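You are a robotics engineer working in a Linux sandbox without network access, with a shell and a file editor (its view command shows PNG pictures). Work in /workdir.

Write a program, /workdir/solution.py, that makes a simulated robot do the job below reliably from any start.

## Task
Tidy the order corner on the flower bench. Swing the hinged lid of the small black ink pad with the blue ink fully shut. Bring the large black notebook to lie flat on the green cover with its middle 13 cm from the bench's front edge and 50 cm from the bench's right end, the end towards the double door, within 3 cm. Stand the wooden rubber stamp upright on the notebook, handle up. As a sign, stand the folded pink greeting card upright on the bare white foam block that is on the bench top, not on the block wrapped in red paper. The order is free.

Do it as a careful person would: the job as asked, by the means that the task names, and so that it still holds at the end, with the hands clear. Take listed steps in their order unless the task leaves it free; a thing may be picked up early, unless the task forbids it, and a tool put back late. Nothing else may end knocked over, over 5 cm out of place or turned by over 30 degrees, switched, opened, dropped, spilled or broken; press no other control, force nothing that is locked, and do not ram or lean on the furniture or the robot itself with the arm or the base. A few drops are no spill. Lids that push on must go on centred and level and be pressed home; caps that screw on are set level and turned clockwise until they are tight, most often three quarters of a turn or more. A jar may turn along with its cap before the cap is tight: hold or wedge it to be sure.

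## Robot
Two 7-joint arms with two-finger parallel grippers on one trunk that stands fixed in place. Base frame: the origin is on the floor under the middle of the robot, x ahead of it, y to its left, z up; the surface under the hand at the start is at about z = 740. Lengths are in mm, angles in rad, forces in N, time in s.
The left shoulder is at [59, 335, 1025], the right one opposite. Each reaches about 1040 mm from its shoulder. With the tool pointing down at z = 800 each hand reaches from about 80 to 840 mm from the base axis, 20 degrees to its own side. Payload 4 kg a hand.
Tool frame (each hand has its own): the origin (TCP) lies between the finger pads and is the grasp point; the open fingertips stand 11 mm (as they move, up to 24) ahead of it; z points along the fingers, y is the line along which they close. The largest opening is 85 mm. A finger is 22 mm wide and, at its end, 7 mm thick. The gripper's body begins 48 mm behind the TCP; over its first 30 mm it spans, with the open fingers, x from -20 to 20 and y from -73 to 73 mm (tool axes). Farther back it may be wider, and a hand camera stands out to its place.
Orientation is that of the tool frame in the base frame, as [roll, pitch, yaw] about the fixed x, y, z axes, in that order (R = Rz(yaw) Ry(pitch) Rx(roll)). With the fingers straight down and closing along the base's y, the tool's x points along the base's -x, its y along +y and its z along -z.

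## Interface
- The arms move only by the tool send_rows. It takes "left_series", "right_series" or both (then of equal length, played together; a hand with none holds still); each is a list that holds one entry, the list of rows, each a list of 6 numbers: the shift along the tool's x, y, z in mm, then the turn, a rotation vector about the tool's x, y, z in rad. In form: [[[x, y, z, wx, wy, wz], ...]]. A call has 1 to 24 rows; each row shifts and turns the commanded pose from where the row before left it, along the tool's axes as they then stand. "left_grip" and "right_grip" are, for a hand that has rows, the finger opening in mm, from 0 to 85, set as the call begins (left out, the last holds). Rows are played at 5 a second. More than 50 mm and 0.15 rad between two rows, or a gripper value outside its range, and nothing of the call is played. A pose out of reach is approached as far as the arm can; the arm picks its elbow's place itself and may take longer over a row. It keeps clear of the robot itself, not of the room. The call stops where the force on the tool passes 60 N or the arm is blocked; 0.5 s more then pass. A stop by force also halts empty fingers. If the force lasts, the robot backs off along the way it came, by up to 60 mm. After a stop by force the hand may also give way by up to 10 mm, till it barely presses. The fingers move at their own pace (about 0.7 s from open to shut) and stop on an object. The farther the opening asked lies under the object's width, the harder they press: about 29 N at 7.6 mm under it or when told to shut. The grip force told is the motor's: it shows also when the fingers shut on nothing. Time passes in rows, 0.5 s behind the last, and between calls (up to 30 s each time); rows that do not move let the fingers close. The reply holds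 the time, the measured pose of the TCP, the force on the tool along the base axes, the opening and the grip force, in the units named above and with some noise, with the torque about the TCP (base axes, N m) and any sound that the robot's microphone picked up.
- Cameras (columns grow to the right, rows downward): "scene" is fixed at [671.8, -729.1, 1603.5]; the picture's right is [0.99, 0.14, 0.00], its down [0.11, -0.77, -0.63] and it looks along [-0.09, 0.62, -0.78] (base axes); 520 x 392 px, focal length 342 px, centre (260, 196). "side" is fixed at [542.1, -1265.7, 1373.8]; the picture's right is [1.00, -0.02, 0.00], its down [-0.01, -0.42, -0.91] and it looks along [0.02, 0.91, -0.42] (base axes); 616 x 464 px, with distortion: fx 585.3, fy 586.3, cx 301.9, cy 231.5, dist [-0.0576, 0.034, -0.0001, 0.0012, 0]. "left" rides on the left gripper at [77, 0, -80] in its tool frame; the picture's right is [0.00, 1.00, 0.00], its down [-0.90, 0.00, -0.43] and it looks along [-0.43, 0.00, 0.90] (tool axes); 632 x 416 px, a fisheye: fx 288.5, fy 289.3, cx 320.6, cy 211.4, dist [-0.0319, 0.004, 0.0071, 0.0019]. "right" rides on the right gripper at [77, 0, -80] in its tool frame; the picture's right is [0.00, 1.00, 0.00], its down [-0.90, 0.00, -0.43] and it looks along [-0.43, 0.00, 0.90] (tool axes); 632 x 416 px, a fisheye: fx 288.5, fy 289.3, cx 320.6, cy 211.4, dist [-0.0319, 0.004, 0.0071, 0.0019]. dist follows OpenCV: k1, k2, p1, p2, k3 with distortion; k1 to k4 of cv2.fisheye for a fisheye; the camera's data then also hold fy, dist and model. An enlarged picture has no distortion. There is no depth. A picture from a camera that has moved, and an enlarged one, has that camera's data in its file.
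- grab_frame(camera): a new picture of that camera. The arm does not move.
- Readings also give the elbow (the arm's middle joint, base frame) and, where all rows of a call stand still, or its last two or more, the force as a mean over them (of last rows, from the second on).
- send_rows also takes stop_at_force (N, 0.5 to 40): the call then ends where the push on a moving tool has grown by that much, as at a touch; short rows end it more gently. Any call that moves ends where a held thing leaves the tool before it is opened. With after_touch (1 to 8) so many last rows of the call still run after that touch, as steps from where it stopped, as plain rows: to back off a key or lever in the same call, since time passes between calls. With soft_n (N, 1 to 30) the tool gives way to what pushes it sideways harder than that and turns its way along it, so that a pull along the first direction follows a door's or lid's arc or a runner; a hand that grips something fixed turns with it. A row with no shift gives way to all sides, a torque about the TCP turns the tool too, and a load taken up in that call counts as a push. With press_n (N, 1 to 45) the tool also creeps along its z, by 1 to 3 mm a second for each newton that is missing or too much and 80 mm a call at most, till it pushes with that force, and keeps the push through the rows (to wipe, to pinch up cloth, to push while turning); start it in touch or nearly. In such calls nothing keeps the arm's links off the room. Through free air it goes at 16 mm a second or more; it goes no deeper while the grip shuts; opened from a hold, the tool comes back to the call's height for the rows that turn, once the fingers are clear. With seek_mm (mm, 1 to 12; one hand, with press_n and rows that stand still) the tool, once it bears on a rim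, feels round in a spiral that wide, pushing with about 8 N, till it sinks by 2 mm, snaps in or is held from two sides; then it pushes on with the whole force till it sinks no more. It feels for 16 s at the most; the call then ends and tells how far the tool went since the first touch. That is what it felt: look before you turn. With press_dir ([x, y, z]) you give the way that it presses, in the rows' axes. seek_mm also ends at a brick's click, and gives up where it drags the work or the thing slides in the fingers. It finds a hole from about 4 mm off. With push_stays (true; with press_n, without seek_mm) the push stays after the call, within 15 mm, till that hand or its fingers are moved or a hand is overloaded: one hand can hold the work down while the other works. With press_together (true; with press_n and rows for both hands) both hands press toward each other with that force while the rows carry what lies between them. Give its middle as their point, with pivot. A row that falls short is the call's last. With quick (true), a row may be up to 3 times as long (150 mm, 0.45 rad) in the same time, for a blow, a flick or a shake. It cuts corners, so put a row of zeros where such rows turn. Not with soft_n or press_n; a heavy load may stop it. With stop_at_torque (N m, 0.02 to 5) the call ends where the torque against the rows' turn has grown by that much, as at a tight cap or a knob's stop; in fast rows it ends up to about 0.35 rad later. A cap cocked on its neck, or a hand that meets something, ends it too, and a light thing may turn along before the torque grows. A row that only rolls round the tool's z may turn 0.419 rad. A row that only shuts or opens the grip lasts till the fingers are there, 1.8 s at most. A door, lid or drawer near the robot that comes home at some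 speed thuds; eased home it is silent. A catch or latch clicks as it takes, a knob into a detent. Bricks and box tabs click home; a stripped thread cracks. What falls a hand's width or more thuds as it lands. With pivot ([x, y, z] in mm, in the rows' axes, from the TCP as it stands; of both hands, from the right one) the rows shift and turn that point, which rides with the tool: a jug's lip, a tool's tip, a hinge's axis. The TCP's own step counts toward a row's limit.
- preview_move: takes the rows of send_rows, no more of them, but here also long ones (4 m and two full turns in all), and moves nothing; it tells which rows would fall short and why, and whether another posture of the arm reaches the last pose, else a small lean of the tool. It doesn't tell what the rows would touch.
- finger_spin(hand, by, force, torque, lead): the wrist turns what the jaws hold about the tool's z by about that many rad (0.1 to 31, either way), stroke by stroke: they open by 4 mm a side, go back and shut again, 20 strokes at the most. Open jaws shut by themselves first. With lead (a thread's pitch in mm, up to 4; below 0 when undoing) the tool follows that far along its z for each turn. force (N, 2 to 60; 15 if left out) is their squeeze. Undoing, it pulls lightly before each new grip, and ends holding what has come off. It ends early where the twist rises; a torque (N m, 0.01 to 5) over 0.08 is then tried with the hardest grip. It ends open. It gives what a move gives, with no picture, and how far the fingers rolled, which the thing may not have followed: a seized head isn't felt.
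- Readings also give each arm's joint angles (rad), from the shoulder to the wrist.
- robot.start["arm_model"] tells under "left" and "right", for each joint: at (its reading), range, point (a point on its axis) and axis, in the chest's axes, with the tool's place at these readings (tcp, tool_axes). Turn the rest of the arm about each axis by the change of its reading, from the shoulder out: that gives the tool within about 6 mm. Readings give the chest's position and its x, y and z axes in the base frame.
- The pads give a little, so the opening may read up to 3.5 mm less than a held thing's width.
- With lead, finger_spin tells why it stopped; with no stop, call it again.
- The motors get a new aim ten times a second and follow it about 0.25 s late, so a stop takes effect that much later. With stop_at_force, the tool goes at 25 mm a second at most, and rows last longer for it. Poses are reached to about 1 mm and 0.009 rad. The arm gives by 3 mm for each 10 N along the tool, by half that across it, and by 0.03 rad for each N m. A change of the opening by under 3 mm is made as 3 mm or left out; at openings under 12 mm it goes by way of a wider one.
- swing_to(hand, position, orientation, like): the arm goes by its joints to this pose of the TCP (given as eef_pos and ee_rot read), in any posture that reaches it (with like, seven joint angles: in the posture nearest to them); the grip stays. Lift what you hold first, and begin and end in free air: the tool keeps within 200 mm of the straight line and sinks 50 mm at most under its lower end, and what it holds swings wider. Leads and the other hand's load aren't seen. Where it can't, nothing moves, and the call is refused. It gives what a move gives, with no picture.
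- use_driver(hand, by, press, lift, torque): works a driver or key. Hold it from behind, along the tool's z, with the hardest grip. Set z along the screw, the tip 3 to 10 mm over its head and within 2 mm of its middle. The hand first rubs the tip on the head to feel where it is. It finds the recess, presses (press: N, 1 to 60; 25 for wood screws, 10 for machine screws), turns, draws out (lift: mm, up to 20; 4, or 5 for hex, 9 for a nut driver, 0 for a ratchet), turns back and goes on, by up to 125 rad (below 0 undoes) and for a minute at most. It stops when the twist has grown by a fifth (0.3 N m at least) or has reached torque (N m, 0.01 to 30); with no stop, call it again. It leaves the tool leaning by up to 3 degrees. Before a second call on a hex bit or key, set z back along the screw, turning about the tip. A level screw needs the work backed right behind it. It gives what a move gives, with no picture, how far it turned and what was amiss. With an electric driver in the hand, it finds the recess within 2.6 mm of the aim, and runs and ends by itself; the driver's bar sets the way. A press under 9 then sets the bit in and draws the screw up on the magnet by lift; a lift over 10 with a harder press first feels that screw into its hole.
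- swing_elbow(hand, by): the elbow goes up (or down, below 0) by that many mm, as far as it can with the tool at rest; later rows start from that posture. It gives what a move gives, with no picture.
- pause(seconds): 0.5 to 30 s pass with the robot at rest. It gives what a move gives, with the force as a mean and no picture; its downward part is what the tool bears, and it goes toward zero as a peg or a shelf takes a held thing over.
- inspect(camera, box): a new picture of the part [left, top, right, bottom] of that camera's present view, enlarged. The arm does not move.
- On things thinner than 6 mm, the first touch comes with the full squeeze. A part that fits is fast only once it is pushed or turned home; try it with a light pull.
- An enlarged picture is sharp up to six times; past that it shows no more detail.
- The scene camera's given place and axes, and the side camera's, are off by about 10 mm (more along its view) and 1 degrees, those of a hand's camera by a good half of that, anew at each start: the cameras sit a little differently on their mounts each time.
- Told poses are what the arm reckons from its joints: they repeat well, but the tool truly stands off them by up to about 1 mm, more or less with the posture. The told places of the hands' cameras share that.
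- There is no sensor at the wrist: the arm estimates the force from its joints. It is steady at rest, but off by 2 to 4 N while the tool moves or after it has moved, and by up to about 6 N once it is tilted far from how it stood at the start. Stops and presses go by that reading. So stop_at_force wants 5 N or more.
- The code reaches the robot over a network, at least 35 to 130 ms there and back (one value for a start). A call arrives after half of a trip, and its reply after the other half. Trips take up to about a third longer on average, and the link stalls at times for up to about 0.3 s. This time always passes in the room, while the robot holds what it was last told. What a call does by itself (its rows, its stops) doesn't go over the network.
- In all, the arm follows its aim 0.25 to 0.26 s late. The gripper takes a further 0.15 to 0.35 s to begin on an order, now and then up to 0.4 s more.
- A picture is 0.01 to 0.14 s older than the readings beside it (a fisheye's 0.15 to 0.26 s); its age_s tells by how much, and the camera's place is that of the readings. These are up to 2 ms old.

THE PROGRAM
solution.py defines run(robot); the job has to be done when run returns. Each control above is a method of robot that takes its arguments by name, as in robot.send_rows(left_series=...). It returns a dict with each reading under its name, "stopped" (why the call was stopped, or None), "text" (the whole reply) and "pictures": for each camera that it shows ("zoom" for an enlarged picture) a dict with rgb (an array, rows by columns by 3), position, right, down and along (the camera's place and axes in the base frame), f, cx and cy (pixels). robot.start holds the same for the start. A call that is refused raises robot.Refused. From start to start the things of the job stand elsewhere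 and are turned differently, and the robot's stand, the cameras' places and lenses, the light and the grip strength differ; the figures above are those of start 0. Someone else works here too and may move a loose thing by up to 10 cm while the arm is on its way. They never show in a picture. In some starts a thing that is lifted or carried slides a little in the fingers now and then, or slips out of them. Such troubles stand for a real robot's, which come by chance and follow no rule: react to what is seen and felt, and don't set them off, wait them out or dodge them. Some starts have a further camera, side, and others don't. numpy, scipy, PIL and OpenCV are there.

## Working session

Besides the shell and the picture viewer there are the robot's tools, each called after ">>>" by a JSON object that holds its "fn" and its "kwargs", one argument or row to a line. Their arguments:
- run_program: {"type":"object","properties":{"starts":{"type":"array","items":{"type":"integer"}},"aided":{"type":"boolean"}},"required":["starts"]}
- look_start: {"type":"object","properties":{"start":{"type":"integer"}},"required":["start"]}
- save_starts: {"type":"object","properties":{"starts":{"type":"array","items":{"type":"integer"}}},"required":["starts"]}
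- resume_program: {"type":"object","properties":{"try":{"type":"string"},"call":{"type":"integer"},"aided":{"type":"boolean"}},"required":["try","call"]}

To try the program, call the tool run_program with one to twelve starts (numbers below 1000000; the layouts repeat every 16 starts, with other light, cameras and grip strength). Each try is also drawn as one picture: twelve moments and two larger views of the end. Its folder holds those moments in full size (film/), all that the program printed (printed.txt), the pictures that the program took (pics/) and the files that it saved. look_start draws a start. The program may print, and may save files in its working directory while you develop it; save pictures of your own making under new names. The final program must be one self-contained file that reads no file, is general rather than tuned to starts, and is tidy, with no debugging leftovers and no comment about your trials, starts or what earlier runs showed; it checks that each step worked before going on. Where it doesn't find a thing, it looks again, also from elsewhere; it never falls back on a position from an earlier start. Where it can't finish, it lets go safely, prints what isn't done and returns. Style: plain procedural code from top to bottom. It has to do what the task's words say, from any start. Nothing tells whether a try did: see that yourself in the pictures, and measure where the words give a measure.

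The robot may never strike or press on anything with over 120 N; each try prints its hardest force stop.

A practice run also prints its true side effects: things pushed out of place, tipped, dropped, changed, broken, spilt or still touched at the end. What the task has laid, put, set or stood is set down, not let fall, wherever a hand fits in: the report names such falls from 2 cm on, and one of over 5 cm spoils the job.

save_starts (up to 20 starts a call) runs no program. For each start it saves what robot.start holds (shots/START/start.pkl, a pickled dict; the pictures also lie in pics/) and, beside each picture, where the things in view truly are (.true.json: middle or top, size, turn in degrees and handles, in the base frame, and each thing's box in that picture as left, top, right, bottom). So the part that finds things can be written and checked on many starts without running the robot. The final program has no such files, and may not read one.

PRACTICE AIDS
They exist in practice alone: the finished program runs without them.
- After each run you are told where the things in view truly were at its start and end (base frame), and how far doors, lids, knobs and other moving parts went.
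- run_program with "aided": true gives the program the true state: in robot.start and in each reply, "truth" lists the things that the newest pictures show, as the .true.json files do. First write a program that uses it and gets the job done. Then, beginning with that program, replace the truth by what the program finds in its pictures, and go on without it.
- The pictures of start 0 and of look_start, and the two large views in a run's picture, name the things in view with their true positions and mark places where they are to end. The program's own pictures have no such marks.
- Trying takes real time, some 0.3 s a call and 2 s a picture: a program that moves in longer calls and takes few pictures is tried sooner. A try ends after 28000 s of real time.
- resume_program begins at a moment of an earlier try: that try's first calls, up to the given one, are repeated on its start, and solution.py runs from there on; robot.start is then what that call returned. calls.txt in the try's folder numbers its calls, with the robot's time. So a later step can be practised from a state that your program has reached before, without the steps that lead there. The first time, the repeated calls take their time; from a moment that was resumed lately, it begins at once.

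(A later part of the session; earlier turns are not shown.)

```bash
cd /workdir; cat p2_see.py
```

```text
# ---------------------------------------------------------------- cameras

def project(view, points):
    local = (np.asarray(points, float) - view["pose"][:3, 3]) @ view["pose"][:3, :3]
    radius = np.hypot(local[..., 0], local[..., 1]) + 1e-9
    angle = np.minimum(np.arctan2(radius, local[..., 2]), 1.5)
    bent = angle * np.polyval([*view["dist"][::-1], 1], angle ** 2)
    return local[..., :2] * (bent / radius)[..., None] * view["focal"] + view["centre"]


def cast(view, pixels, height):
    """Where the rays of these pixels meet a level plane; far away if they do not."""
    flat = (np.asarray(pixels, float) - view["centre"]) / view["focal"]
    bent = np.hypot(flat[..., 0], flat[..., 1]) + 1e-9
    angle = bent
    for _ in range(5):
        angle = bent / np.polyval([*view["dist"][::-1], 1], angle ** 2)
    rays = np.concatenate([flat * (np.sin(angle) / bent)[..., None], np.cos(angle)[..., None]], axis=-1)
    rays = rays @ view["pose"][:3, :3].T
    return view["pose"][:3, 3] + rays * ((height - view["pose"][2, 3]) / np.minimum(rays[..., 2], -1e-3))[..., None]


def picture(hand):
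    """A picture from a hand's camera, with masks of its lens circle and of where the arms may be."""
    shot = call("grab_frame", camera=hand)["pictures"][hand]
    told = shift(*shot["position"])
    told[:3, :3] = Rotation.from_matrix(np.column_stack([shot["right"], shot["down"], shot["along"]])).as_matrix()
    view = {"hand": hand, "rgb": np.asarray(shot["rgb"], np.float32), "told": told, "dist": np.array(shot["dist"]),
            "focal": np.array([shot["f"], shot["fy"]]), "centre": np.array([shot["cx"], shot["cy"]])}
    view = mounted(view, W["mount"][hand])
    view["pixels"] = np.dstack(np.indices(view["rgb"].shape[:2])[::-1])
    view["lens"] = np.linalg.norm((view["pixels"] - view["centre"]) / view["focal"], axis=-1) < 1.05
    arms = np.zeros(view["lens"].shape, np.uint8)
    around = np.array([(x, y, z) for x in (-1, 0, 1) for y in (-1, 0, 1) for z in (-1, 0, 1) if x or y or z])
    around = around / np.linalg.norm(around, axis=1, keepdims=True)
    for side in HANDS:
        centres, radii = arm_balls(side, joints_of(side)[None], gap_of(side))
        for centre, radius in list(zip(centres[0], radii))[:13 if side == hand else None]:
            if (centre - told[:3, 3]) @ told[:3, 2] > 0:
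                rim = project(view, centre + around * (1.15 * radius + 7))
                cv2.fillConvexPoly(arms, cv2.convexHull(rim.astype(np.int32)), 1)
    view["arms"] = arms > 0
    return view


def mounted(view, mount):
    """The view with its camera shifted (mm) and turned (mm at a distance of 300) on its mount."""
    return dict(view, pose=view["told"] @ shift(*mount[:3]) @ spin(mount[3:] / 300))


def from_above(view, corner, size):
    """The view as a map of the bench top at 1 mm a pixel, rows along x, and where that map is valid."""
    grid = np.dstack([*np.indices(size), np.zeros(size)])
    pixels = project(view, apply(corner, grid)).astype(np.float32)
    valid = cv2.remap((view["lens"] & ~view["arms"]).astype(np.float32), pixels, None, cv2.INTER_LINEAR) > 0.99
    return cv2.remap(view["rgb"], pixels, None, cv2.INTER_LINEAR), valid


def cover_mask(top):
    red, green, blue = cv2.split(cv2.GaussianBlur(top, (0, 0), 5))
    return (green * green > 1.4 * red * blue) & (green > 1.08 * red) & (green > 1.08 * blue)


def matched_patches(views, reach_mm, half=32):
    """Pairs of pixels (view, view, pixel, pixel) that show the same patch of the cover's pattern."""
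    corner = shift(280, np.mean([view["pose"][1, 3] for view in views]) - 340, TABLE)
    maps, pairs, edge = [], [], half + reach_mm
    for view in views:
        top, valid = from_above(view, corner, (520, 680))
        grey = np.log(top[..., 0] + top[..., 1] + 30)
        usable = cv2.blur((valid & cover_mask(top)).astype(np.float32), (2 * half + 1,) * 2) > 0.96
        maps.append((cv2.GaussianBlur(grey, (0, 0), 1) - cv2.GaussianBlur(grey, (0, 0), 12), usable))
    for i, j in zip(*np.triu_indices(len(views), 1)):
        for x, y in np.argwhere((maps[i][1] & maps[j][1])[edge:-edge:28, edge:-edge:28]) * 28 + edge:
            likeness = cv2.matchTemplate(maps[j][0][x - edge:x + edge + 1, y - edge:y + edge + 1],
                                         maps[i][0][x - half:x + half + 1, y - half:y + half + 1],
                                         cv2.TM_CCOEFF_NORMED)
            u, v = np.unravel_index(likeness.argmax(), likeness.shape)
            if likeness[u, v] > 0.6 and 0 < min(u, v) and max(u, v) < 2 * reach_mm:
                fine = [(c - a) / (4 * b - 2 * a - 2 * c + 1e-9)
                        for a, b, c in (likeness[u - 1:u + 2, v], likeness[u, v - 1:v + 2])]
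                found = (x + u + fine[0] - reach_mm, y + v + fine[1] - reach_mm, 0)
                pairs.append((i, j, *project(views[i], apply(corner, (x, y, 0))),
                              *project(views[j], apply(corner, found))))
    return np.array(pairs).reshape(-1, 6)


def mount_misfit(mount, views, pairs):
    places = np.zeros((2, len(pairs), 3))
    for i, view in enumerate(views):
        for k in (0, 1):
            rows = pairs[:, k] == i
            places[k, rows] = cast(mounted(view, mount), pairs[rows, 2 + 2 * k:4 + 2 * k], TABLE)
    return np.r_[(places[0] - places[1])[:, :2].ravel(), mount / 10]


def calibrate(hand, views):
    """Find how the camera sits on its mount, and its colour cast, from overlapping views of the cover."""
    mount = np.zeros(6)
    for reach_mm in (28, 12, 5):
        pairs = matched_patches([mounted(view, mount) for view in views], reach_mm)
        if len(pairs) < 15:
            return False
        for scale in (4, 1):
            result = least_squares(mount_misfit, mount, args=(views, pairs), loss="cauchy", f_scale=scale)
            mount = result.x
    agreeing = pairs[np.hypot(*result.fun[:-6].reshape(-1, 2).T) < 1.2]
    if len(agreeing) < 0.8 * len(pairs) or len(np.unique(agreeing[:, :2], axis=0)) < 3:
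        return False
    colours = [cv2.blur(views[int(i)]["rgb"], (21, 21))[int(v), int(u)] for i, _, u, v, _, _ in agreeing[::3]]
    W["gain"][hand] = (COVER_COLOUR / np.median([c / c[1] for c in colours], axis=0)).astype(np.float32)
    W["mount"][hand] = mount
    return True


def colours(hand, rgb):
    """Hue in degrees, saturation and brightness, with the camera's colour cast taken out."""
    return cv2.split(cv2.cvtColor(rgb * W["gain"][hand] / 255, cv2.COLOR_RGB2HSV))


def opened(mask, width):
    disc = cv2.getStructuringElement(cv2.MORPH_ELLIPSE, (width, width))
    return cv2.morphologyEx(mask.astype(np.uint8), cv2.MORPH_OPEN, disc) > 0


def rough_bench(views):
    """The frame of the green cover's front right corner, x into the bench and y along it."""
    corner, green = shift(250, -750, TABLE), False
    for view in views:
        top, valid = from_above(view, corner, (560, 1300))
        green = green | (valid & cover_mask(top))
    _, labels, stats, _ = cv2.connectedComponentsWithStats(opened(green, 25).astype(np.uint8))
    spots = np.argwhere((labels > 0) & (stats[labels, cv2.CC_STAT_AREA] > 20000))
    require(len(spots) > 100000, "the green cover is not in view")
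    box = cv2.boxPoints(cv2.minAreaRect(spots.astype(np.float32)))
    front = box[np.argsort(box[:, 0])[:2]]
    right, left = front[np.argsort(front[:, 1])]
    return corner @ shift(*right) @ turn("z", np.degrees(np.arctan2(*(right - left) * (1, -1))))


def rim_edge(brown, valid):
    """Points (along, across) where the brown rim ends, going up the rows from the cover's side."""
    points = []
    for column in range(0, brown.shape[1] - 8, 8):
        profile = brown[:, column:column + 8].mean(axis=1) > 0.5
        rows = np.flatnonzero(np.convolve(profile, np.ones(4), "same") == 4)
        if len(rows) and valid[:, column:column + 8].all():
            outside = np.flatnonzero(~profile[:rows[-1]])
            if len(outside) and 5 < rows[-1] - outside[-1] < 22:
                points.append((column + 3.5, outside[-1] + 0.5))
    return points


def measure_bench(views):
    """The frame of the bench's front right corner, from the outer edges of its wooden rim."""
    corner = rough_bench(views) @ shift(-40, -40)
    front, end = [], []
    for view in views:
        top, valid = from_above(view, corner, (340, 920))
        hue, saturation, _ = colours(view["hand"], cv2.GaussianBlur(top, (0, 0), 0.8))
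        brown = (hue > 8) & (hue < 32) & (saturation > 0.36)
        front += rim_edge(brown[:60], valid[:60])
        end += rim_edge(brown.T[:60], valid.T[:60])
    require(len(front) > 30 and len(end) > 12, "the bench's edges are not in view")
    front, end = np.array(front), np.array(end)
    x, y, slope = least_squares(
        lambda p: np.r_[front[:, 1] - p[0] + p[2] * (front[:, 0] - p[1]), end[:, 1] - p[1] - p[2] * (end[:, 0] - p[0])],
        [np.median(front[:, 1]), np.median(end[:, 1]), 0], loss="cauchy", x_scale=(1, 1, 0.003)).x
    return corner @ shift(x, y) @ turn("z", np.degrees(slope))


# ---------------------------------------------------------------- finding things by their outlines

def polygon(corners, pieces=6):
    corners = np.array(corners, float)
    return np.concatenate([np.linspace(a, b, pieces, endpoint=False)
                           for a, b in zip(corners, np.roll(corners, -1, axis=0))])


def box_faces(x, y, bottom, top):
    ring = [(-x / 2, -y / 2), (x / 2, -y / 2), (x / 2, y / 2), (-x / 2, y / 2)]
    sides = [[(*a, bottom), (*b, bottom), (*b, top), (*a, top)] for a, b in zip(ring, ring[1:] + ring[:1])]
    return [polygon(face) for face in sides + [[(*a, top) for a in ring]]]


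def card_panel(side):
    """A panel's frame: the origin at the foot of the spine, x towards its free edge."""
    return shift(SPINE) @ turn("z", side * CARD_HALF_ANGLE)


def stamp_faces():
    profile = [(8.5, 18), (8, 35), (16, 57), (15, 69), (7.5, 78)]
    section = [(r, 0, z) for r, z in profile] + [(-r, 0, z) for r, z in profile[::-1]]
    circle = np.linspace(0, 2 * np.pi, 16, endpoint=False)
    return (box_faces(62, 32, 3, 18) + [apply(turn("z", angle), section) for angle in range(0, 180, 30)]
            + [np.column_stack([r * np.cos(circle), r * np.sin(circle), np.full(16, z)]) for r, z in profile[2:]])


def lid_faces(angle):
    return [apply(shift(*HINGE) @ turn("y", angle) @ shift(-36), face) for face in box_faces(72, 110, 0, 8)]


def at_rest(name, tipped):
    """The pose of a thing that lies, tipped in this way, around the origin on the plane z = 0."""
    pose = tipped @ shift(z=-SIZE[name][2] / 2)
    return shift(z=-apply(pose, np.concatenate(FACES[name]))[:, 2].min()) @ pose


FACES = {
    "card": [apply(card_panel(side), polygon([(0, 0, 0), (CARD_WIDTH, 0, 0), (CARD_WIDTH, 0, CARD_HEIGHT),
                                              (0, 0, CARD_HEIGHT)], 10)) for side in (-1, 1)],
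    "stamp": stamp_faces(),
    "notebook": box_faces(150, 210, 0, 13),
    "foam": box_faces(120, 133, 0, 46),
    "pad": box_faces(72, 110, 0, 22),
    "ink": [polygon([(-31, -50, 12), (31, -50, 12), (31, 50, 12), (-31, 50, 12)])],
}
FALLEN = {
    "card": [at_rest("card", turn("x", 90) @ turn("z", CARD_HALF_ANGLE)), at_rest("card", turn("y", 90))],
    "stamp": [at_rest("stamp", turn("x", 90)), at_rest("stamp", turn("y", 108))],
}


def evidence(view, name):
    """Per pixel: above 0 where it looks like the thing, below 0 where not, 0 where it cannot be told."""
    if name in view:
        return view[name]
    hue, saturation, value = colours(view["hand"], cv2.GaussianBlur(view["rgb"], (0, 0), 0.7))
    depth, length, _ = np.moveaxis(on_bench(cast(view, view["pixels"], TABLE)), -1, 0)
    cover = (depth > 12) & (depth < COVER_DEPTH) & (length > 16) & (length < COVER_LENGTH)
    plain = cover | ((length > COVER_LENGTH + 30) | ((depth < 0) & (length > 100)))
    grey = (saturation < 0.22) | (saturation * value < 0.035)
    pink = ((hue > 325) | (hue < 2)) & (saturation > 0.24) & (saturation < 0.7) & (value * saturation > 0.05)
    unknown = ~view["lens"] | (view["arms"] & grey)
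    dot = int(1500 / (view["pose"][2, 3] - TABLE)) | 1
    if name == "card":
        like = pink
    elif name == "stamp":
        wood = np.where(value > 0.25, np.abs(hue - 37) < 13, (np.abs(hue - 36) < 9) & (value > 0.07))
        like = opened(wood & (saturation > 0.27) & (saturation < 0.74), dot + 2)
    elif name == "ink":
        like = (hue > 210) & (hue < 250) & (saturation > 0.35) & (value > 0.2)
    elif name == "foam":
        like = (saturation < 0.2) & (value > 0.68)
        unknown, plain = unknown | pink | ((saturation < 0.3) & ~like), True
    else:
        like = opened(grey & (value > 0.13), dot)
        unknown = unknown | ~cover
    for other, pose in W["things"].items():
        if name in ("notebook", "pad") and other in ("stamp", "card"):
            unknown = unknown | (outline(view, FACES[other], pose, 3) & ~like)
        if name == "ink" and other == "pad":
            unknown = unknown | (outline(view, lid_faces(W["lid angle"]), pose, 3) & ~like)
    view[name] = np.where(unknown, 0, np.where(like, np.where(plain, 1, 0.5), -1)).astype(np.float32)
    return view[name]


def drawn(view, faces, pose):
    """The faces as a small mask, and the part of the picture that it lies on."""
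    pixels = project(view, apply(pose, np.concatenate(faces)))
    limit = view["lens"].shape[::-1]
    low = np.clip(pixels.min(axis=0), 0, np.subtract(limit, 1)).astype(int)
    high = np.clip(pixels.max(axis=0) + 2, low + 1, limit).astype(int)
    mask = np.zeros((high - low)[::-1], np.uint8)
    corners, first = np.round((pixels - low) * 8).astype(np.int32), 0
    for face in faces:
        cv2.fillPoly(mask, [corners[first:first + len(face)]], 1, shift=3)
        first += len(face)
    return mask > 0, np.s_[low[1]:high[1], low[0]:high[0]]


def outline(view, faces, pose, grown=0):
    mask = np.zeros(view["lens"].shape, np.uint8)
    small, part = drawn(view, faces, pose)
    mask[part] = small
    return cv2.dilate(mask, np.ones((3, 3), np.uint8), iterations=grown) > 0


def overlap(name, views, pose):
    total = 0.0
    for view in views:
        mask, part = drawn(view, FACES[name], pose)
        total += evidence(view, name)[part][mask].sum()
    return total


def likeness(name, views, pose):
    """From 0 to 1: how well the thing at this pose fills its outline and ends at it; -1 if it is hidden."""
    filled = inside = spilt = ring = 0
    for view in views:
        signs, shape = evidence(view, name), outline(view, FACES[name], pose)
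        band = outline(view, FACES[name], pose, 7) & ~outline(view, FACES[name], pose, 2)
        core = cv2.erode(shape.astype(np.uint8), np.ones((3, 3), np.uint8)) > 0
        filled, inside = filled + (signs[core] > 0).sum(), inside + (signs[core] != 0).sum()
        spilt, ring = spilt + (signs[band] == 1).sum(), ring + (np.abs(signs[band]) == 1).sum()
    return -1.0 if inside < 120 or ring < 60 else filled / inside * (1 - spilt / ring)


def climb(score, count, step, finest):
    """The numbers, starting from zeros, at which the score is highest."""
    moves = np.vstack([np.eye(count)] + [np.eye(count)[i] + sign * np.eye(count)[j]
                                        for i in range(count) for j in range(i) for sign in (-1, 1)])
    best = np.zeros(count)
    top = score(best)
    for _ in range(40):
        before = top
        for change in np.vstack([moves, -moves]) * step:
            value = score(best + change)
            if value > top:
                best, top = best + change, value
        if top == before:
            step /= 2
        if step < finest:
            break
    return best


def fit(name, views, pose, step=4.0, finest=0.5):
    """Slide and turn a resting thing to where its outline fits the pictures best."""
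    centre = middle(name, pose)
    degrees_per_mm = 115 / max(SIZE[name][:2])

    def placed(p):
        return shift(*(centre + (p[0], p[1], 0))) @ turn("z", p[2] * degrees_per_mm) @ shift(*-centre) @ pose

    return placed(climb(lambda p: overlap(name, views, placed(p)), 3, step, finest))


def support(name, point):
    """The height of what a card or stamp rests on at this place."""
    for below in ("foam", "notebook", "pad") if name in FALLEN else ():
        if below in W["things"] and box_distance((*point[:2], TABLE + 5), *thing_box(below)) < 0:
            return TABLE + SIZE[below][2]
    return TABLE


def sightings(name, view):
    """Centres of the picture's largest blobs that may be the thing, as pixels."""
    _, _, stats, centres = cv2.connectedComponentsWithStats((evidence(view, name) > 0).astype(np.uint8))
    found = []
    for area, pixel in zip(stats[1:, cv2.CC_STAT_AREA], centres[1:]):
        point = cast(view, pixel, TABLE + SIZE[name][2] / 2)
        depth, length, _ = on_bench(point)
        seen = area * (np.linalg.norm(point - view["pose"][:3, 3]) / view["focal"][0]) ** 2
        nearest, farthest = (280, 680) if name == "foam" else (-40, 620) if name == "card" else (-30, 370)
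        face = np.prod(sorted(SIZE[name])[1:])
        if 0.1 * face < seen < 2 * face and nearest < depth < farthest and -30 < length < BENCH_LENGTH + 40:
            found.append((-seen, tuple(pixel)))
    return [pixel for _, pixel in sorted(found)[:3]]


def detect(name, views, rests=(np.eye(4),)):
    """The best fitting pose of a thing anywhere in the views, and its likeness."""
    guesses = []
    for view in views:
        for pixel in sightings(name, view):
            for rest in rests:
                height = middle(name, rest)[2]
                floor = support(name, cast(view, pixel, TABLE + height))
                x, y, _ = cast(view, pixel, floor + height)
                circle = 360 if name == "card" or lean_of(rest) > 1 else 180
                for heading in range(0, circle, 30):
                    pose = fit(name, [view], shift(x, y, floor) @ turn("z", heading) @ rest, 12.0, 5.0)
                    guesses.append((overlap(name, views, pose), len(guesses), pose))
    best = (None, 0.0)
    for _, _, pose in sorted(guesses, reverse=True)[:6]:
        pose = fit(name, views, pose)
        low = apply(pose, np.concatenate(FACES[name]))[:, 2].min() if lean_of(pose) > 1 else pose[2, 3]
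        pose = fit(name, views, shift(z=support(name, middle(name, pose)) - low) @ pose, 2.0)
        best = max(best, (pose, likeness(name, views, pose)), key=lambda entry: entry[1])
    return best


def open_lid(views, pose):
    """The ink pad's pose with its x axis towards the black lid, and how far that lid stands open."""
    options = [(pad, angle) for pad in (pose, pose @ turn("z", 180)) for angle in range(50, 151, 10)]
    darkness = np.zeros(len(options))
    for view in views:
        _, saturation, value = colours(view["hand"], cv2.blur(view["rgb"], (5, 5)))
        black = np.where((saturation * value < 0.04) & (value < 0.45), 1, -1) * (view["lens"] & ~view["arms"])
        darkness += [black[outline(view, lid_faces(angle), pad)].sum() for pad, angle in options]
    return options[np.argmax(darkness)]
```

```bash
cd /workdir; cat p3_jobs.py
```

```text
def right_way_up(views, pose):
    """A fallen card's pose, turned end for end if need be: the greeting is on the panel at -y."""
    def lettering(card, side):
        panel, dark, seen = card @ card_panel(side), 0, 0
        middle_part = [polygon([(18, 0, 35), (87, 0, 35), (87, 0, 113), (18, 0, 113)])]
        for view in views:
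            towards = view["pose"][:3, 3] - apply(panel, (52, 0, 74))
            if side * panel[:3, 1] @ towards > 0.35 * np.linalg.norm(towards):
                red = view["rgb"][outline(view, middle_part, panel) & ~view["arms"] & view["lens"], 0]
                dark, seen = dark + (red < 0.7 * np.median(np.r_[red, 0])).sum(), seen + len(red)
        return dark / seen - 0.008 if seen > 200 else 0.0

    flipped = pose @ shift(z=CARD_HEIGHT) @ turn("x", 180)
    return pose if lettering(pose, -1) >= lettering(pose, 1) else flipped


# ---------------------------------------------------------------- looking

def guise(name):
    """An open ink pad is known by its ink."""
    return "ink" if name == "pad" and W["lid angle"] else name


def still_there(name, views):
    """Refit a thing at its last place. False if it is no longer there."""
    before = W["things"][name]
    pose = fit(guise(name), views, before)
    distance, angle = apart(before, pose)
    if distance > 20 or angle > 15 or likeness(guise(name), views, pose) < GOOD_FIT:
        return False
    if any(0 <= likeness(guise(name), [view], pose) < 0.4 for view in views):
        return False
    W["things"][name] = pose
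    return True


def recognise_pad(views):
    """Fit the ink pad, open by its ink or, once its hinge side is known, with its lid down."""
    pose, alike = detect("ink", views)
    if alike >= GOOD_FIT:
        for _ in range(2):
            W["things"]["pad"], W["lid angle"] = open_lid(views, pose)
            for view in views:
                del view["ink"]
            pose = W["things"]["pad"] = fit("ink", views, W["things"]["pad"])
        W["lid felt shut"] = False
    elif "pad" in W["things"]:
        pose, alike = detect("pad", views)
        if alike >= GOOD_FIT:
            W["things"]["pad"] = min((pose, pose @ turn("z", 180)), key=lambda pad: apart(pad, W["things"]["pad"])[1])
            W["lid angle"] = 0
    return alike >= GOOD_FIT


def recognise(name, views):
    """Fit a thing anywhere in the views, also fallen over, and note where it is."""
    if name == "pad":
        return recognise_pad(views)
    pose, alike = detect(name, views)
    if name in FALLEN and alike < 0.95:
        fallen, fallen_alike = detect(name, views, FALLEN[name])
        if fallen_alike > alike + 0.03:
            pose, alike = right_way_up(views, fallen) if name == "card" else fallen, fallen_alike
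    if alike >= GOOD_FIT:
        W["things"][name] = pose
    return alike >= GOOD_FIT


def survey():
    """Calibrate both hand cameras over the cover, then measure the bench and find the things."""
    W["bench"] = rough_bench([picture(hand) for hand in HANDS])
    tour = [(146, 0, 240, 0, 0), (106, 60, 260, 0, -20), (126, 0, 220, 110, 0), (80, -40, 205, 170, 0),
            (160, 50, 210, 60, -10), (110, -40, 230, 220, 0), (140, -60, 210, 20, -15), (110, 70, 220, 140, -10)]
    views = {}
    for hand, length, inwards in (("right", 220, 1), ("left", 690, -1)):
        views[hand] = []
        for depth, aside, height, heading, tilt in tour:
            place = W["bench"] @ shift(depth, length + inwards * aside, height)
            place_hand(hand, [place @ shift(z=up) @ pointing(heading, tilt) for up in (0, 25)], np.array([0, 2]))
            views[hand].append(picture(hand))
            if len(views[hand]) >= 4 and calibrate(hand, views[hand]):
                break
        require(hand in W["gain"], f"the {hand} camera could not be calibrated")
        views[hand] = [mounted(view, W["mount"][hand]) for view in views[hand]]
    W["bench"] = measure_bench(views["right"] + views["left"])
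    for name in ("foam", "pad", "notebook", "stamp", "card"):
        for hand in HANDS[::-1] if name in ("pad", "stamp") else HANDS:
            if recognise(name, views[hand][:4]):
                break


def nearer_hand(point):
    """The free hand on this point's side."""
    return other_hand(W["at work"]) if W["at work"] else HANDS[int(point[1] < -110)]


def look_at(point, earlier=()):
    """A picture of a point, taken from another side than the earlier ones."""
    hand = nearer_hand(point)
    poses = [raised(shift(*point) @ pointing(heading, tilt, roll) @ shift(z=-distance))
             for heading in range(0, 360, 30) for tilt, roll, distance in
             ((0, 0, 230), (25, 0, 230), (35, 180, 230), (50, 180, 330))]
    cameras = np.array([apply(pose, (77, 0, -80)) for pose in poses])
    costs = np.linalg.norm(cameras - point, axis=1) / 150
    for view in earlier:
        costs += np.maximum(0, 300 - np.linalg.norm(cameras - view["pose"][:3, 3], axis=1)) / 50
    place_hand(hand, poses, costs)
    return picture(hand)


def watch(hand, point):
    """Have the idle hand look at a point from its own side, well out of the other's way."""
    inwards = -1 if hand == "left" else 1
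    poses = [raised(shift(*point) @ pointing(inwards * heading, tilt, roll) @ shift(z=-distance))
             for heading in (45, 60, 75, 90) for tilt, roll in ((55, 180), (65, 180), (50, 0)) for distance in (420, 480)]
    place_hand(hand, poses, np.array([abs(pose[1, 3] - point[1]) < 280 for pose in poses]) * 2.0)


def find(name):
    """A thing's pose: seen at its last place, or from other sides, or in a search along the bench."""
    views = []
    if name in W["things"]:
        place = middle(name, W["things"][name])
        for _ in range(4):
            views.append(look_at(place, views))
            if still_there(name, views) if len(views) == 1 else recognise(name, views[-2:]):
                return W["things"][name]
    for depth, length in ((170, 1000), (170, 750), (420, 850), (170, 480), (170, 180)):
        place = apply(W["bench"], (depth, length, 40))
        views = [look_at(place)]
        if recognise(name, views + [look_at(place, views)]):
            return W["things"][name]
    raise RuntimeError(f"the {name} is not to be seen")


def rests_on(name, below):
    """Whether a thing stands upright, well inside the top of another."""
    local = np.linalg.inv(W["things"][below]) @ W["things"][name]
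    x, y, z = SIZE[below]
    return lean_of(local) < 5 and abs(local[2, 3] - z) < 6 and max(np.abs(local[:2, 3]) - (x / 2, y / 2)) < -35


# ---------------------------------------------------------------- reaching, carrying and setting down

def fine(path, count):
    return [pose for a, b in zip(path, path[1:]) for pose in line(a, b, count)]


def descent(tool):
    """The way from a safe height to a tool pose, ending along the fingers."""
    return [raised(shift(z=40) @ tool @ shift(z=-85)), tool @ shift(z=-85), tool]


def approach(hand, name, contact):
    """Lead the hand down to a pose given in a thing's frame, in stages, checking on the thing at each."""
    W["at work"] = hand
    for short in (None, 85, 55, 28, 0):
        if short is not None:
            reach(hand, [W["things"][name] @ contact @ shift(z=-short)], 5, stop_at_force=8)
        views = [picture(side) for side in HANDS if side == hand or name == "card"]
        require(still_there(name, views), f"the {name} is not where it was")


def back_off(hand):
    away = pose_of(hand) @ shift(z=-80)
    move(hand, [away], 10)
    move(hand, [raised(away)])
    W["at work"] = None


def get_ready(name, plan, watched):
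    """Bring a hand to the start of its best way, the other watching. Gives hand and way, or None and None."""
    first = "left" if name == "card" else nearer_hand(W["things"][name][:3, 3])
    for hand, watching in ((first, True), (first, False), (other_hand(first), False)):
        if watching:
            watch(other_hand(hand), watched)
        else:
            park(other_hand(hand))
        joints, costs, ways = plan(hand)
        if np.isfinite(costs).any():
            set_grip(hand, OPENING[name])
            return hand, ways[travel(hand, joints, costs)]
    return None, None


def plan_stroke(hand, name, strokes, penalties):
    """Postures, costs and strokes for pushing a thing with shut fingers. Strokes are in its frame."""
    tools = [[W["things"][name] @ pose for pose in stroke] for stroke in strokes]
    paths = np.array([fine(descent(path[0]) + path[1:], 4) for path in tools])
    index, joints = postures(hand, np.array([descent(path[0])[0] for path in tools]))
    _, costs = follow(hand, joints, paths[index], 0.0, touched=name, held=name)
    return joints, costs + np.array(penalties)[index], [strokes[i] for i in index]


def grasps(name):
    """Tool poses in a thing's frame by which it can be held, and a penalty for each."""
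    if name == "stamp" and lean_of(W["things"][name]) < 5:
        return [(shift(z=54) @ pointing(heading, tilt), tilt / 20) for heading in range(0, 360, 30) for tilt in (0, 20)]
    if name == "stamp":
        return [(shift(z=61) @ pointing(heading, tilt, roll) @ shift(z=-13), 0.0)
                for heading in range(0, 360, 90) for tilt in (40, 55, 70) for roll in (0, 180)]
    holds = [(180, 0, 80, 24, 0.6), (180, 15, 80, 24, 0.4), (180, 25, 82, 25, 0.2), (180, 35, 82, 27, 0.0),
             (180, 45, 82, 30, 0.0), (180, 60, 84, 34, 0.4), (180, 75, 86, 40, 0.8), (180, 90, 86, 45, 1.0),
             (0, 12, 82, 20, 1.0), (0, 25, 84, 12, 2.5)]
    return [(card_panel(side) @ shift(along, 0, CARD_HEIGHT - depth) @ pointing(heading, tilt, roll),
             penalty + 0.4 * (roll == 0))
            for side in (-1, 1) for roll in (0, 180) for heading, tilt, along, depth, penalty in holds]


def carry_path(name, start, goal, count=16):
    """Poses of a carried thing, from over its start to over its goal, low above what lies between."""
    centre, corners, path = shift(z=SIZE[name][2] / 2), np.concatenate(FACES[name]), []
    for pose in [start @ centre] + line(start @ centre, goal @ centre, count):
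        points = apply(pose @ np.linalg.inv(centre), corners)
        shadow, floor = points * (1, 1, 0) + (0, 0, TABLE), TABLE + 16
        for other in W["things"]:
            frame, low, high = thing_box(other)
            if other != name and box_distance(shadow + (0, 0, frame[2, 3] - TABLE), frame, low, high).min() < 45:
                floor = max(floor, frame[2, 3] + high[2])
        path.append(shift(z=floor + CARRY_HEIGHT[name] - points[:, 2].min()) @ pose @ np.linalg.inv(centre))
    return path


def standing(name, place, heading):
    return shift(*place) @ turn("z", heading) @ shift(-4 if name == "card" else 0)


def plan_transfer(hand, name, place, facing):
    """Postures, costs and (grasp, final heading) pairs for taking a thing and standing it at a place."""
    start, gap = W["things"][name], OPENING[name]
    holds, penalties = map(np.array, zip(*grasps(name)))
    descents = [descent(start @ hold) for hold in holds]
    hold, joints = postures(hand, np.array([path[0] for path in descents]))
    gripping, costs = follow(hand, joints, np.array([fine(path, 3) for path in descents])[hold], gap, touched=name)
    headings = heading_of(start) + np.arange(-170, 171, 20)
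    goals = [standing(name, place, heading) for heading in headings]
    carries = np.array([carry_path(name, start, goal) + [goal] for goal in goals])
    pick, goal = np.nonzero(np.isfinite(costs)[:, None] & np.ones(len(goals), bool))
    paths = carries[goal] @ holds[hold[pick], None]
    paths = np.concatenate([paths, paths[:, -1:] @ shift(z=-40), paths[:, -1:] @ shift(z=-80)], axis=1)
    possible = np.isfinite(follow(hand, gripping[pick], paths)[1]) if len(pick) else []
    pick, goal, paths = pick[possible], goal[possible], paths[possible]
    if not len(pick):
        return joints[:0], costs[:0], []
    turned = np.abs(headings - heading_of(start)) / 200
    if facing is not None:
        turned += np.abs((headings - facing + 180) % 360 - 180) / 20
    costs = (costs[pick] + follow(hand, gripping[pick], paths, gap, touched=name, held=name)[1]
             + penalties[hold[pick]] + turned[goal])
    return joints[pick], costs, list(zip(holds[hold[pick]], headings[goal]))


def holds_it(hand, name):
    return HOLD[name][0] < gap_of(hand) < HOLD[name][1]


def hold_now(hand, name, hold, views):
    """The tool's pose in the held thing's frame, which may have slid and swivelled between the pads."""
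    require(holds_it(hand, name), f"the {name} is not in the fingers")
    tool = pose_of(hand)
    areas = [max(300, outline(view, FACES[name], tool @ np.linalg.inv(hold)).sum()) for view in views]

    def placed(p):
        return tool @ shift(p[0], p[1] / 3, p[2]) @ turn("y", p[3]) @ turn("z", p[4] / 2) @ np.linalg.inv(hold)

    def score(p):
        return sum(overlap(name, [view], placed(p)) / area for view, area in zip(views, areas)) - np.linalg.norm(p) / 350

    pose = placed(climb(score, 5, 4.0, 0.5))
    require(likeness(name, views, pose) > 0.6, f"the {name} is not seen in the fingers")
    W["things"][name] = pose
    return np.linalg.inv(pose) @ tool


def let_go(hand, name, tool):
    """Lower a held thing until it bears or the tool is at this pose, and open the fingers."""
    move(hand, [tool], 2.5, stop_at_force=6)
    set_grip(hand, OPENING[name] + 4)
    W["held"] = None


def top_of(name):
    return apply(W["things"][name], (0, 0, SIZE[name][2]))


def free_spot(name, shunned=()):
    """The nearest place on the front of the bench that has room around it."""
    spots = apply(W["bench"], [(depth, length, 0) for depth in (110, 160, 210) for length in range(100, 941, 30)])
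    boxes = [thing_box(other) for other in W["things"] if other != name] + list(shunned)
    room = np.min([box_distance(spots, *box) for box in boxes], axis=0)
    return spots[np.argmin(np.linalg.norm(spots - W["things"][name][:3, 3], axis=1) + 20 * np.maximum(90 - room, 0))]


def transfer(name, below=None, place=None, facing=None):
    """Take the card or the stamp and stand it on another thing or at a place. False if there is no way to."""
    place = top_of(below) if below else place
    hand, way = get_ready(name, lambda side: plan_transfer(side, name, place, facing), place)
    if not hand:
        return False
    hold, heading = way
    approach(hand, name, hold)
    set_grip(hand, 0)
    W["held"] = name
    require(holds_it(hand, name), f"the fingers did not close well on the {name}")
    hold = np.linalg.inv(W["things"][name]) @ pose_of(hand)
    reach(hand, [carry_path(name, W["things"][name], W["things"][name], 1)[0] @ hold], 6)
    for _ in range(12):
        views = [picture(side) for side in HANDS]
        hold = hold_now(hand, name, hold, views)
        if below and np.linalg.norm((W["things"][name][:3, 3] - place)[:2]) < 30:
            if not still_there(below, views):
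                find(below)
            place = top_of(below)
        goal = standing(name, place, heading)
        if np.linalg.norm((W["things"][name] - goal)[:2, 3]) < 12 and lean_of(W["things"][name]) < 8:
            break
        path = carry_path(name, W["things"][name], goal)
        legs = int(apart(path[0], goal)[0] / 170) + 1
        reach(hand, [pose @ hold for pose in path[:1 + len(path) // legs]], 14)
    else:
        raise RuntimeError(f"the {name} does not come to rest over its place")
    reach(hand, [shift(z=10) @ goal @ hold], 5)
    let_go(hand, name, shift(z=-2) @ goal @ hold)
    W["things"][name] = goal
    back_off(hand)
    return True


def withdraw():
    """After a trouble, set down what is still held and draw the working hand back."""
    hand, name = W["at work"], W["held"]
    if hand and name:
        call("pause", seconds=0.5)
        if gap_of(hand) > HOLD[name][0]:
            let_go(hand, name, shift(z=-80) @ pose_of(hand))
        W["held"] = None
    if hand:
        back_off(hand)


# ---------------------------------------------------------------- the jobs: each gives True if it sees its work done

def shut_lid():
    pad = find("pad")
    if W["lid felt shut"]:
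        return True
    widest = min(150, max(110, W["lid angle"]) + 15 * W["troubles"])
    edge = apply(turn("y", widest), (-SIZE["pad"][0], 0, 0))
    sweep = [(edge[0] + 38, edge[2] - 16)] + LID_SWEEP
    strokes = [[shift(*HINGE) @ shift(behind, 0, above) @ pointing(*lean) @ shift(z=-TIP) for behind, above in sweep]
               for lean in ((0, 0), (0, 12), (20, 0), (-20, 0))]
    hand, stroke = get_ready("pad", lambda side: plan_stroke(side, "pad", strokes, (0, 1.5, 2, 2)), pad[:3, 3])
    require(hand, "no hand can get at the lid")
    approach(hand, "pad", stroke[0])
    path = [W["things"]["pad"] @ pose for pose in stroke]
    reach(hand, path[1:], 4, stop_at_force=12)
    touched = move(hand, [shift(z=-14) @ path[-1]], 0.7, stop_at_force=6)
    fingertips = apply(pose_of(hand), [(-11, 0, TIP), (11, 0, TIP)])[:, 2].min()
    require(touched and abs(fingertips - TABLE - SIZE["pad"][2]) < 2.5, "the lid was not felt shut")
    W["lid angle"], W["lid felt shut"] = 0, True
    back_off(hand)
    return False


def stand_card():
    find("foam")
    find("card")
    if rests_on("card", "foam"):
        return True
    moved = transfer("card", "foam") or transfer("card", place=free_spot("card"), facing=180)
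    require(moved, "no hand can get at the card")
    return False


def room_beside(name, notebooks):
    """The least distance on the bench top between a thing and the notebook at these poses."""
    if name not in W["things"]:
        return np.inf
    shadow = apply(W["things"][name], np.concatenate(FACES[name])) * (1, 1, 0) + (0, 0, TABLE)
    return min(box_distance(shadow, pose, (-80, -105, -200), (80, 105, 200)).min() for pose in notebooks)


def lay_notebook():
    notebook = find("notebook")
    asked = apply(W["bench"], (*NOTEBOOK_PLACE, 0))
    goals = [shift(*(asked - notebook[:3, 3])) @ shift(x, y) @ notebook for x, y in ((0, 0), (-3, 8), (-6, 16))]
    goal = max(goals, key=lambda pose: min(room_beside("pad", [pose]), 4))
    loaded = "stamp" in W["things"] and rests_on("stamp", "notebook")
    if apart(notebook, goal)[0] < 9 or loaded and np.linalg.norm(notebook[:3, 3] - asked) < 22:
        return True
    way = [notebook] + line(notebook, goal, 8)
    find("stamp")
    if room_beside("stamp", way) < 6:
        swept = [(pose, *thing_box("notebook")[1:]) for pose in way]
        require(transfer("stamp", place=free_spot("stamp", swept)), "the stamp is in the notebook's way")
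        return False
    slide = np.linalg.inv(notebook) @ goal
    leans = [(heading, 0) for heading in range(0, 360, 30)]
    strokes = [[pose @ shift(z=SIZE["notebook"][2] + TIP + 8) @ pointing(*lean) for pose in (np.eye(4), slide)]
               for lean in leans]
    hand, stroke = get_ready("notebook", lambda side: plan_stroke(side, "notebook", strokes, np.zeros(12)), asked)
    require(hand, "no hand can get at the notebook")
    approach(hand, "notebook", stroke[0])
    touched = move(hand, [shift(z=-16) @ pose_of(hand)], 2, stop_at_force=6)
    require(touched and abs(pose_of(hand)[2, 3] - TIP - top_of("notebook")[2]) < 5, "the notebook was not felt")
    move(hand, [pose_of(hand)], press_n=12)
    slide = shift(*(goal - W["things"]["notebook"])[:3, 3])
    end = slide @ pose_of(hand)
    stopped = move(hand, [end], 9, press_n=12) or move(hand, [end], 2, press_n=12)
    W["things"]["notebook"] = slide @ W["things"]["notebook"]
    require(not stopped, f"the notebook did not slide: {stopped}")
    back_off(hand)
    return False


def stand_stamp():
    if not lay_notebook():
        return False
    find("stamp")
    if rests_on("stamp", "notebook"):
        return True
    moved = transfer("stamp", "notebook") or transfer("stamp", place=free_spot("stamp"))
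    require(moved, "no hand can get at the stamp")
    return False


def attempt(step):
    """Run a step; after a trouble, say what it was and get the hands free. Gives the step's answer."""
    for action in (step, withdraw):
        try:
            answer = action()
            return answer if action is step else False
        except (RuntimeError, W["robot"].Refused) as trouble:
            print(f"{action.__name__}: {trouble}")
            W["troubles"] += 1
    return False


def run(robot):
    W.clear()
    W.update({"robot": robot, "reading": dict(robot.start), "things": {}, "gain": {},
              "lid angle": 0, "lid felt shut": False,
              "arm": {hand: arm_model(robot.start, hand) for hand in HANDS},
              "mount": {hand: np.zeros(6) for hand in HANDS},
              "at work": None, "held": None, "troubles": 0, "dice": np.random.default_rng(0)})
    jobs = {"shut the ink pad's lid": shut_lid, "stand the card on the foam block": stand_card,
            "lay the notebook in its place": lay_notebook, "stand the stamp on the notebook": stand_stamp}
    left = list(jobs)
    if any(attempt(survey) is None for _ in range(3)):
        for _ in range(3):
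            left, untouched = [], True
            for words, job in jobs.items():
                W["troubles"] = 0
                for _ in range(5):
                    if attempt(job):
                        break
                    untouched = False
                else:
                    left.append(words)
            if untouched:
                break
        for hand in HANDS:
            attempt(lambda: park(hand))
    print("Not done: " + "; ".join(left) if left else "All done.")
```

```bash
cd /workdir; cat p4_dev.py; cat ev.py; cat tt.sh; cat off.py; cat t_plan.py; ls runs | tail -30
```

```text
# ================= practice logging (not part of the final program)
import pickle as _pk, time as _tm
_LOG = open("trace.txt", "w"); _VIEWS = []; _TRUE = {}; _N = [0]
_NAMES = {"greeting card": "card", "rubber stamp": "stamp", "notebook": "notebook", "foam block": "foam", "ink pad": "pad", "ink pad lid": "lid"}
def _log(*a):
    print("%6.1f #%d" % (W["reading"]["t"], _N[0]), *a, file=_LOG, flush=True)
def _p(pose):
    return "None" if pose is None else "(%.1f %.1f %.1f h%.0f l%.0f)" % (*pose[:3, 3], heading_of(pose), lean_of(pose))
_call = call
def call(control, **a):
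    _N[0] += 1
    r = _call(control, **a)
    for t in r.get("truth", []) or []:
        if t["name"] in _NAMES:
            n = _NAMES[t["name"]]; now = (*np.round(t["centre"]), round(t.get("yaw", 0)), round(t.get("tilt", 0) or 0), t.get("now"))
            if n not in _TRUE or np.abs(np.array(now[:5]) - _TRUE[n][:5]).max() > 1.5:
                _log("     TRUE", n, [float(v) for v in now[:5]], now[5] or ""); _TRUE[n] = now
    if control != "grab_frame":
        h = a.get("hand") or ("left" if "left_series" in a else "right" if "right_series" in a else None)
        ex = [l for l in r["text"].split("\n") if not l.startswith(("left_", "right_", "t:", "chest")) and "joints allow" not in l and l.strip()]
        if h and (control != "swing_to" or ex):
            _log("  ", control, h, len(a.get(h + "_series", [[]])[0]), {k: v for k, v in a.items() if k in ("stop_at_force", "press_n", h + "_grip")}, r[h + "_eef_pos"], "F", r[h + "_ft_force"], "gap", r[h + "_finger_gap"], "STOP " + str(r["stopped"])[:60] if r["stopped"] else "", [e[:110] for e in ex] or "")
    return r
_picture = picture
def picture(hand):
    v = _picture(hand); v["n"] = len(_VIEWS)
    _VIEWS.append({"hand": hand, "rgb": v["rgb"].astype(np.uint8), "told": v["told"], "dist": v["dist"], "focal": v["focal"], "centre": v["centre"], "arms": np.packbits(v["arms"]), "reading": {k: x for k, x in W["reading"].items() if k not in ("pictures", "text")}, "things": dict(W["things"]), "lid": W["lid angle"]})
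    return v
def _wrap(name, say):
    f = globals()[name]
    def g(*a, **k):
        t0 = _tm.process_time(); r = f(*a, **k); s = say(r, *a, **k)
        if s: _log(name, s, "[%.1fs]" % (_tm.process_time() - t0) if _tm.process_time() - t0 > 1.5 else "")
        return r
    g.__name__ = name; globals()[name] = g
_ids = lambda vs: [v["n"] for v in vs]
_LIKE = [None]
_likeness = likeness
def likeness(name, views, pose):
    r = _likeness(name, views, pose); _LIKE[0] = (r, pose); return r
_wrap("still_there", lambda r, n, vs: f"{n} {_ids(vs)} {r} {[round(float(_likeness(guise(n), [v], W['things'][n])), 2) for v in vs]} " + _p(W["things"][n]))
_wrap("detect", lambda r, n, vs, rests=(0,): f"{n} {_ids(vs)} rests{len(rests)} {r[1]:.2f} {_p(r[0])}")
_wrap("open_lid", lambda r, vs, p: f"{_p(r[0])} {r[1]}")
_wrap("calibrate", lambda r, h, vs: f"{h} {r} {W['mount'][h].round(1)}")
_wrap("measure_bench", lambda r, vs: _p(r) + " %.2f" % heading_of(r))
_wrap("rough_bench", lambda r, vs: _p(r))
_wrap("hold_now", lambda r, h, n, hold, vs: f"{n} {_ids(vs)} {_LIKE[0][0]:.2f} {_p(W['things'][n])} slid {(np.linalg.inv(r) @ hold)[:3, 3].round(1)} {apart(r, hold)[1]:.1f}deg")
_wrap("travel", lambda r, h, g, c: f"{h} to {W['reading'][h + '_eef_pos']} q {np.round(joints_of(h), 2).tolist()} cost {c[r]:.1f} of {np.isfinite(c).sum()}")
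_wrap("plan_transfer", lambda r, h, n, p, f: f"{h} {n} {np.isfinite(r[1]).sum()} ways")
_wrap("get_ready", lambda r, n, p, w: f"{n} {r[0]} " + (f"hold {r[1][0][:3, 3].round(0)} z {r[1][0][:3, 2].round(2)} x {r[1][0][:3, 0].round(2)} heading {r[1][1]:.0f}" if n in HOLD and r[0] else ""))
_wrap("attempt", lambda r, s: f"{s.__name__} -> {r}")
_require = require
def require(c, trouble):
    if not c: _log("!!!! TROUBLE", trouble, "like %.2f" % _LIKE[0][0] if _LIKE[0] else "")
    _require(c, trouble)
_run = run
def run(robot):
    try:
        _run(robot)
        print("t=%.0f calls=%d pictures=%d" % (W["reading"]["t"], _N[0], len(_VIEWS)))
    finally:
        _pk.dump({"views": _VIEWS, "W": {k: v for k, v in W.items() if k not in ("robot", "reading", "dice")}}, open("views.pkl", "wb"))
# events in the traces of a run: troubles, slides, true jumps
import sys,re,glob
for d in sorted(glob.glob('runs/%s_*'%sys.argv[1]),key=lambda s:int(s.split('start')[1])):
    out=[]; last=''
    for l in open(d+'/trace.txt'):
        l=re.sub(' +',' ',l.strip())
        m=re.search(r'hold_now (\w+) .*? ([\d.]+) (\(.*\)) slid \[(.*)\] ([\d.]+)deg',l)
        if m:
            s=[float(x) for x in m[4].split()]
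            if max(map(abs,s))>6 or float(m[5])>4 or float(m[2])<0.8: out.append(l[:120])
        elif 'TROUBLE' in l or ' False [' in l and 'still_there pad' not in l or 'calibrate' in l and 'False' in l or ' 0 ways' in l: out.append(l[:130])
        elif 'detect' in l and float(l.split()[0])>90 or 'detect' in l and 'rests1' in l and float(re.search(r'rests1 (\S+)',l)[1])<0.88: out.append(l[:110])
        elif 'STOP' in l and "'stop_at_force': 6" not in l: out.append(l[:150])
    print('==',d); print(*out[:int(sys.argv[2]) if len(sys.argv)>2 else 14],sep='\n') if out else 0
# summary of a trace: troubles, true moves and key fits
grep -v "travel\|send_rows\|swing_to\|still_there .* True\|rough_b\|-> True" $1/trace.txt | sed -e 's/^ *//' -e 's/  */ /g' | tail -n +7 | cut -c1-${2:-170}
import pickle,time,sys
exec(open('/workdir/p1_base.py').read()+open('/workdir/p2_see.py').read()+open('/workdir/p3_jobs.py').read())
from mont import mont
D={}
def load(d):
    D.update(pickle.load(open(d+'/views.pkl','rb'))); W.update(D['W']); W['dice']=np.random.default_rng(0); W['troubles']=0
def V(n):
    s=D['views'][n]; v=dict(s); v['rgb']=s['rgb'].astype(np.float32); sh=v['rgb'].shape[:2]
    v=mounted(v,W['mount'][v['hand']]); v['pixels']=np.dstack(np.indices(sh)[::-1])
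    v['lens']=np.linalg.norm((v['pixels']-v['centre'])/v['focal'],axis=-1)<1.05
    v['arms']=np.unpackbits(s['arms'])[:sh[0]*sh[1]].reshape(sh)>0
    W['reading']=dict(s['reading']); W['things']=dict(s['things']); W['lid angle']=s['lid'] if not isinstance(s['lid'],str) else 110
    for k in('reading','things','lid'): v.pop(k)
    return v
def over(name,v,pose,plain=False):
    e=evidence(v,name); im=v['rgb'].copy()*1.2
    if not plain: im[e==0]*=0.5; im[e>0]=im[e>0]*0.6+[0,100,100]
    if pose is not None:
        o=outline(v,FACES[name],pose).astype(np.uint8); im[(cv2.dilate(o,np.ones((3,3)))-o)>0]=[255,0,0]
    im=np.ascontiguousarray(np.clip(im,0,255).astype(np.uint8)[...,::-1]); cv2.putText(im,str(v.get('n','')),(5,18),0,0.6,(0,255,255),2)
    return im
if __name__=='__main__':
    load(sys.argv[1]); ims=[]
    for a in sys.argv[3:]:
        name,n=a.split(':'); v=V(int(n)); v['n']=n
        if name=='raw': ims.append(np.ascontiguousarray(v['rgb'].astype(np.uint8)[...,::-1])); continue
        pose=W['things'].get('pad' if name=='ink' else name)
        if n and int(n)+1<len(D['views']): 
            for k in (1,2):
                q=D['views'][min(int(n)+k,len(D['views'])-1)]['things'].get('pad' if name=='ink' else name)
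                if q is not None and pose is not None and likeness(name,[v],q)>likeness(name,[v],pose): pose=q
        if pose is not None: print(a,round(likeness(name,[v],pose),2))
        ims.append(over(name,v,pose))
    mont(ims,sys.argv[2],min(3,len(ims)))
from off import *
mode=sys.argv[1]; N=int(sys.argv[2])
load('runs/008_start10'); V(18); base=dict(W['things']); bench=W['bench']; rng=np.random.default_rng(int(sys.argv[3]))
W['at work']=None; W['lid angle']=0
class Fake:
    def swing_to(self,hand,position,like,orientation): return {'stopped':None,hand+'_joint angles':like,hand+'_eef_pos':position,hand+'_ee_rot':orientation}
    def pause(self,seconds): return {}
    def send_rows(self,**a): return {k[:-4]+'finger_gap':v for k,v in a.items() if k.endswith('grip')}
W['robot']=Fake()
import off as _o
_r=_o.route
def dbg(hand,goal):
    r=_r(hand,goal)
    if r is None and len(sys.argv)>4:
        st=joints_of(hand); way=st+np.linspace(0,1,13)[:,None]*(goal-st)
        print('  fail',st.round(1),goal.round(1),clearance(hand,way,gap_of(hand)).round(),headroom(hand,way,gap_of(hand)).round())
    return r
_o.route=dbg

for k in range(N):
    V(0); W['lid angle']=0
    off=shift(*rng.choice([-50,0,50],2)); W['bench']=off@bench; W['things']={n:off@p for n,p in base.items()}
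    name='card' if 'card' in mode else 'stamp'
    if name=='card':
        W['things']['notebook']=off@shift(500,-20,740)@turn('z',-60)
        xy=(rng.uniform(430,690),rng.uniform(200,600)) if 'fall' not in mode else (rng.uniform(460,640),rng.uniform(230,560))
    else:
        W['things']['notebook']=off@shift(512,-30,740)@turn('z',-60); W['things']['card']=off@shift(859,276,786)
        while 1:
            xy=(rng.uniform(405,690),rng.uniform(-515,-170))
            if box_distance(apply(off,(*xy,745)),*thing_box('pad'))>35: break
    h=rng.uniform(-180,180); rest=np.eye(4)
    if 'fall' in mode:
        rest=FALLEN[name][int(mode[-1])]
        if name=='card' and rng.random()<.5: rest=rest@shift(z=148)@turn('x',180)
    W['things'][name]=off@shift(*xy,740)@turn('z',h)@rest; below='foam' if name=='card' else 'notebook'; t0=time.time(); out=[]
    for step in range(3):
        try:
            pl=top_of(below); hand,way=get_ready(name,lambda s:plan_transfer(s,name,pl,None),pl)
            if hand: out.append('OK %s z%s'%(hand,way[0][:3,2].round(1))); break
            pl=free_spot(name); hand,way=get_ready(name,lambda s:plan_transfer(s,name,pl,180 if name=='card' else None),pl)
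        except RuntimeError as e: out.append('ERR '+str(e)); break
        if not hand: out.append('NONE'); break
        out.append('aside %s h%.0f'%(hand,way[1])); W['things'][name]=standing(name,pl,way[1]); park(hand)
    if not out[0].startswith('OK') or k<3: print(off[:2,3],np.round(xy),round(h),out,'%.0fs'%(time.time()-t0),flush=True)
print(mode,'done',N)
002_start0
003_start0
004_start0
005_start28
005_start7
006_start0
007_start1
007_start2
007_start3
007_start4
008_start10
008_start4
008_start5
008_start6
008_start8
008_start9
009_start11
009_start12
009_start13
009_start14
009_start15
009_start16
009_start17
009_start18
009_start6
009_start7
```

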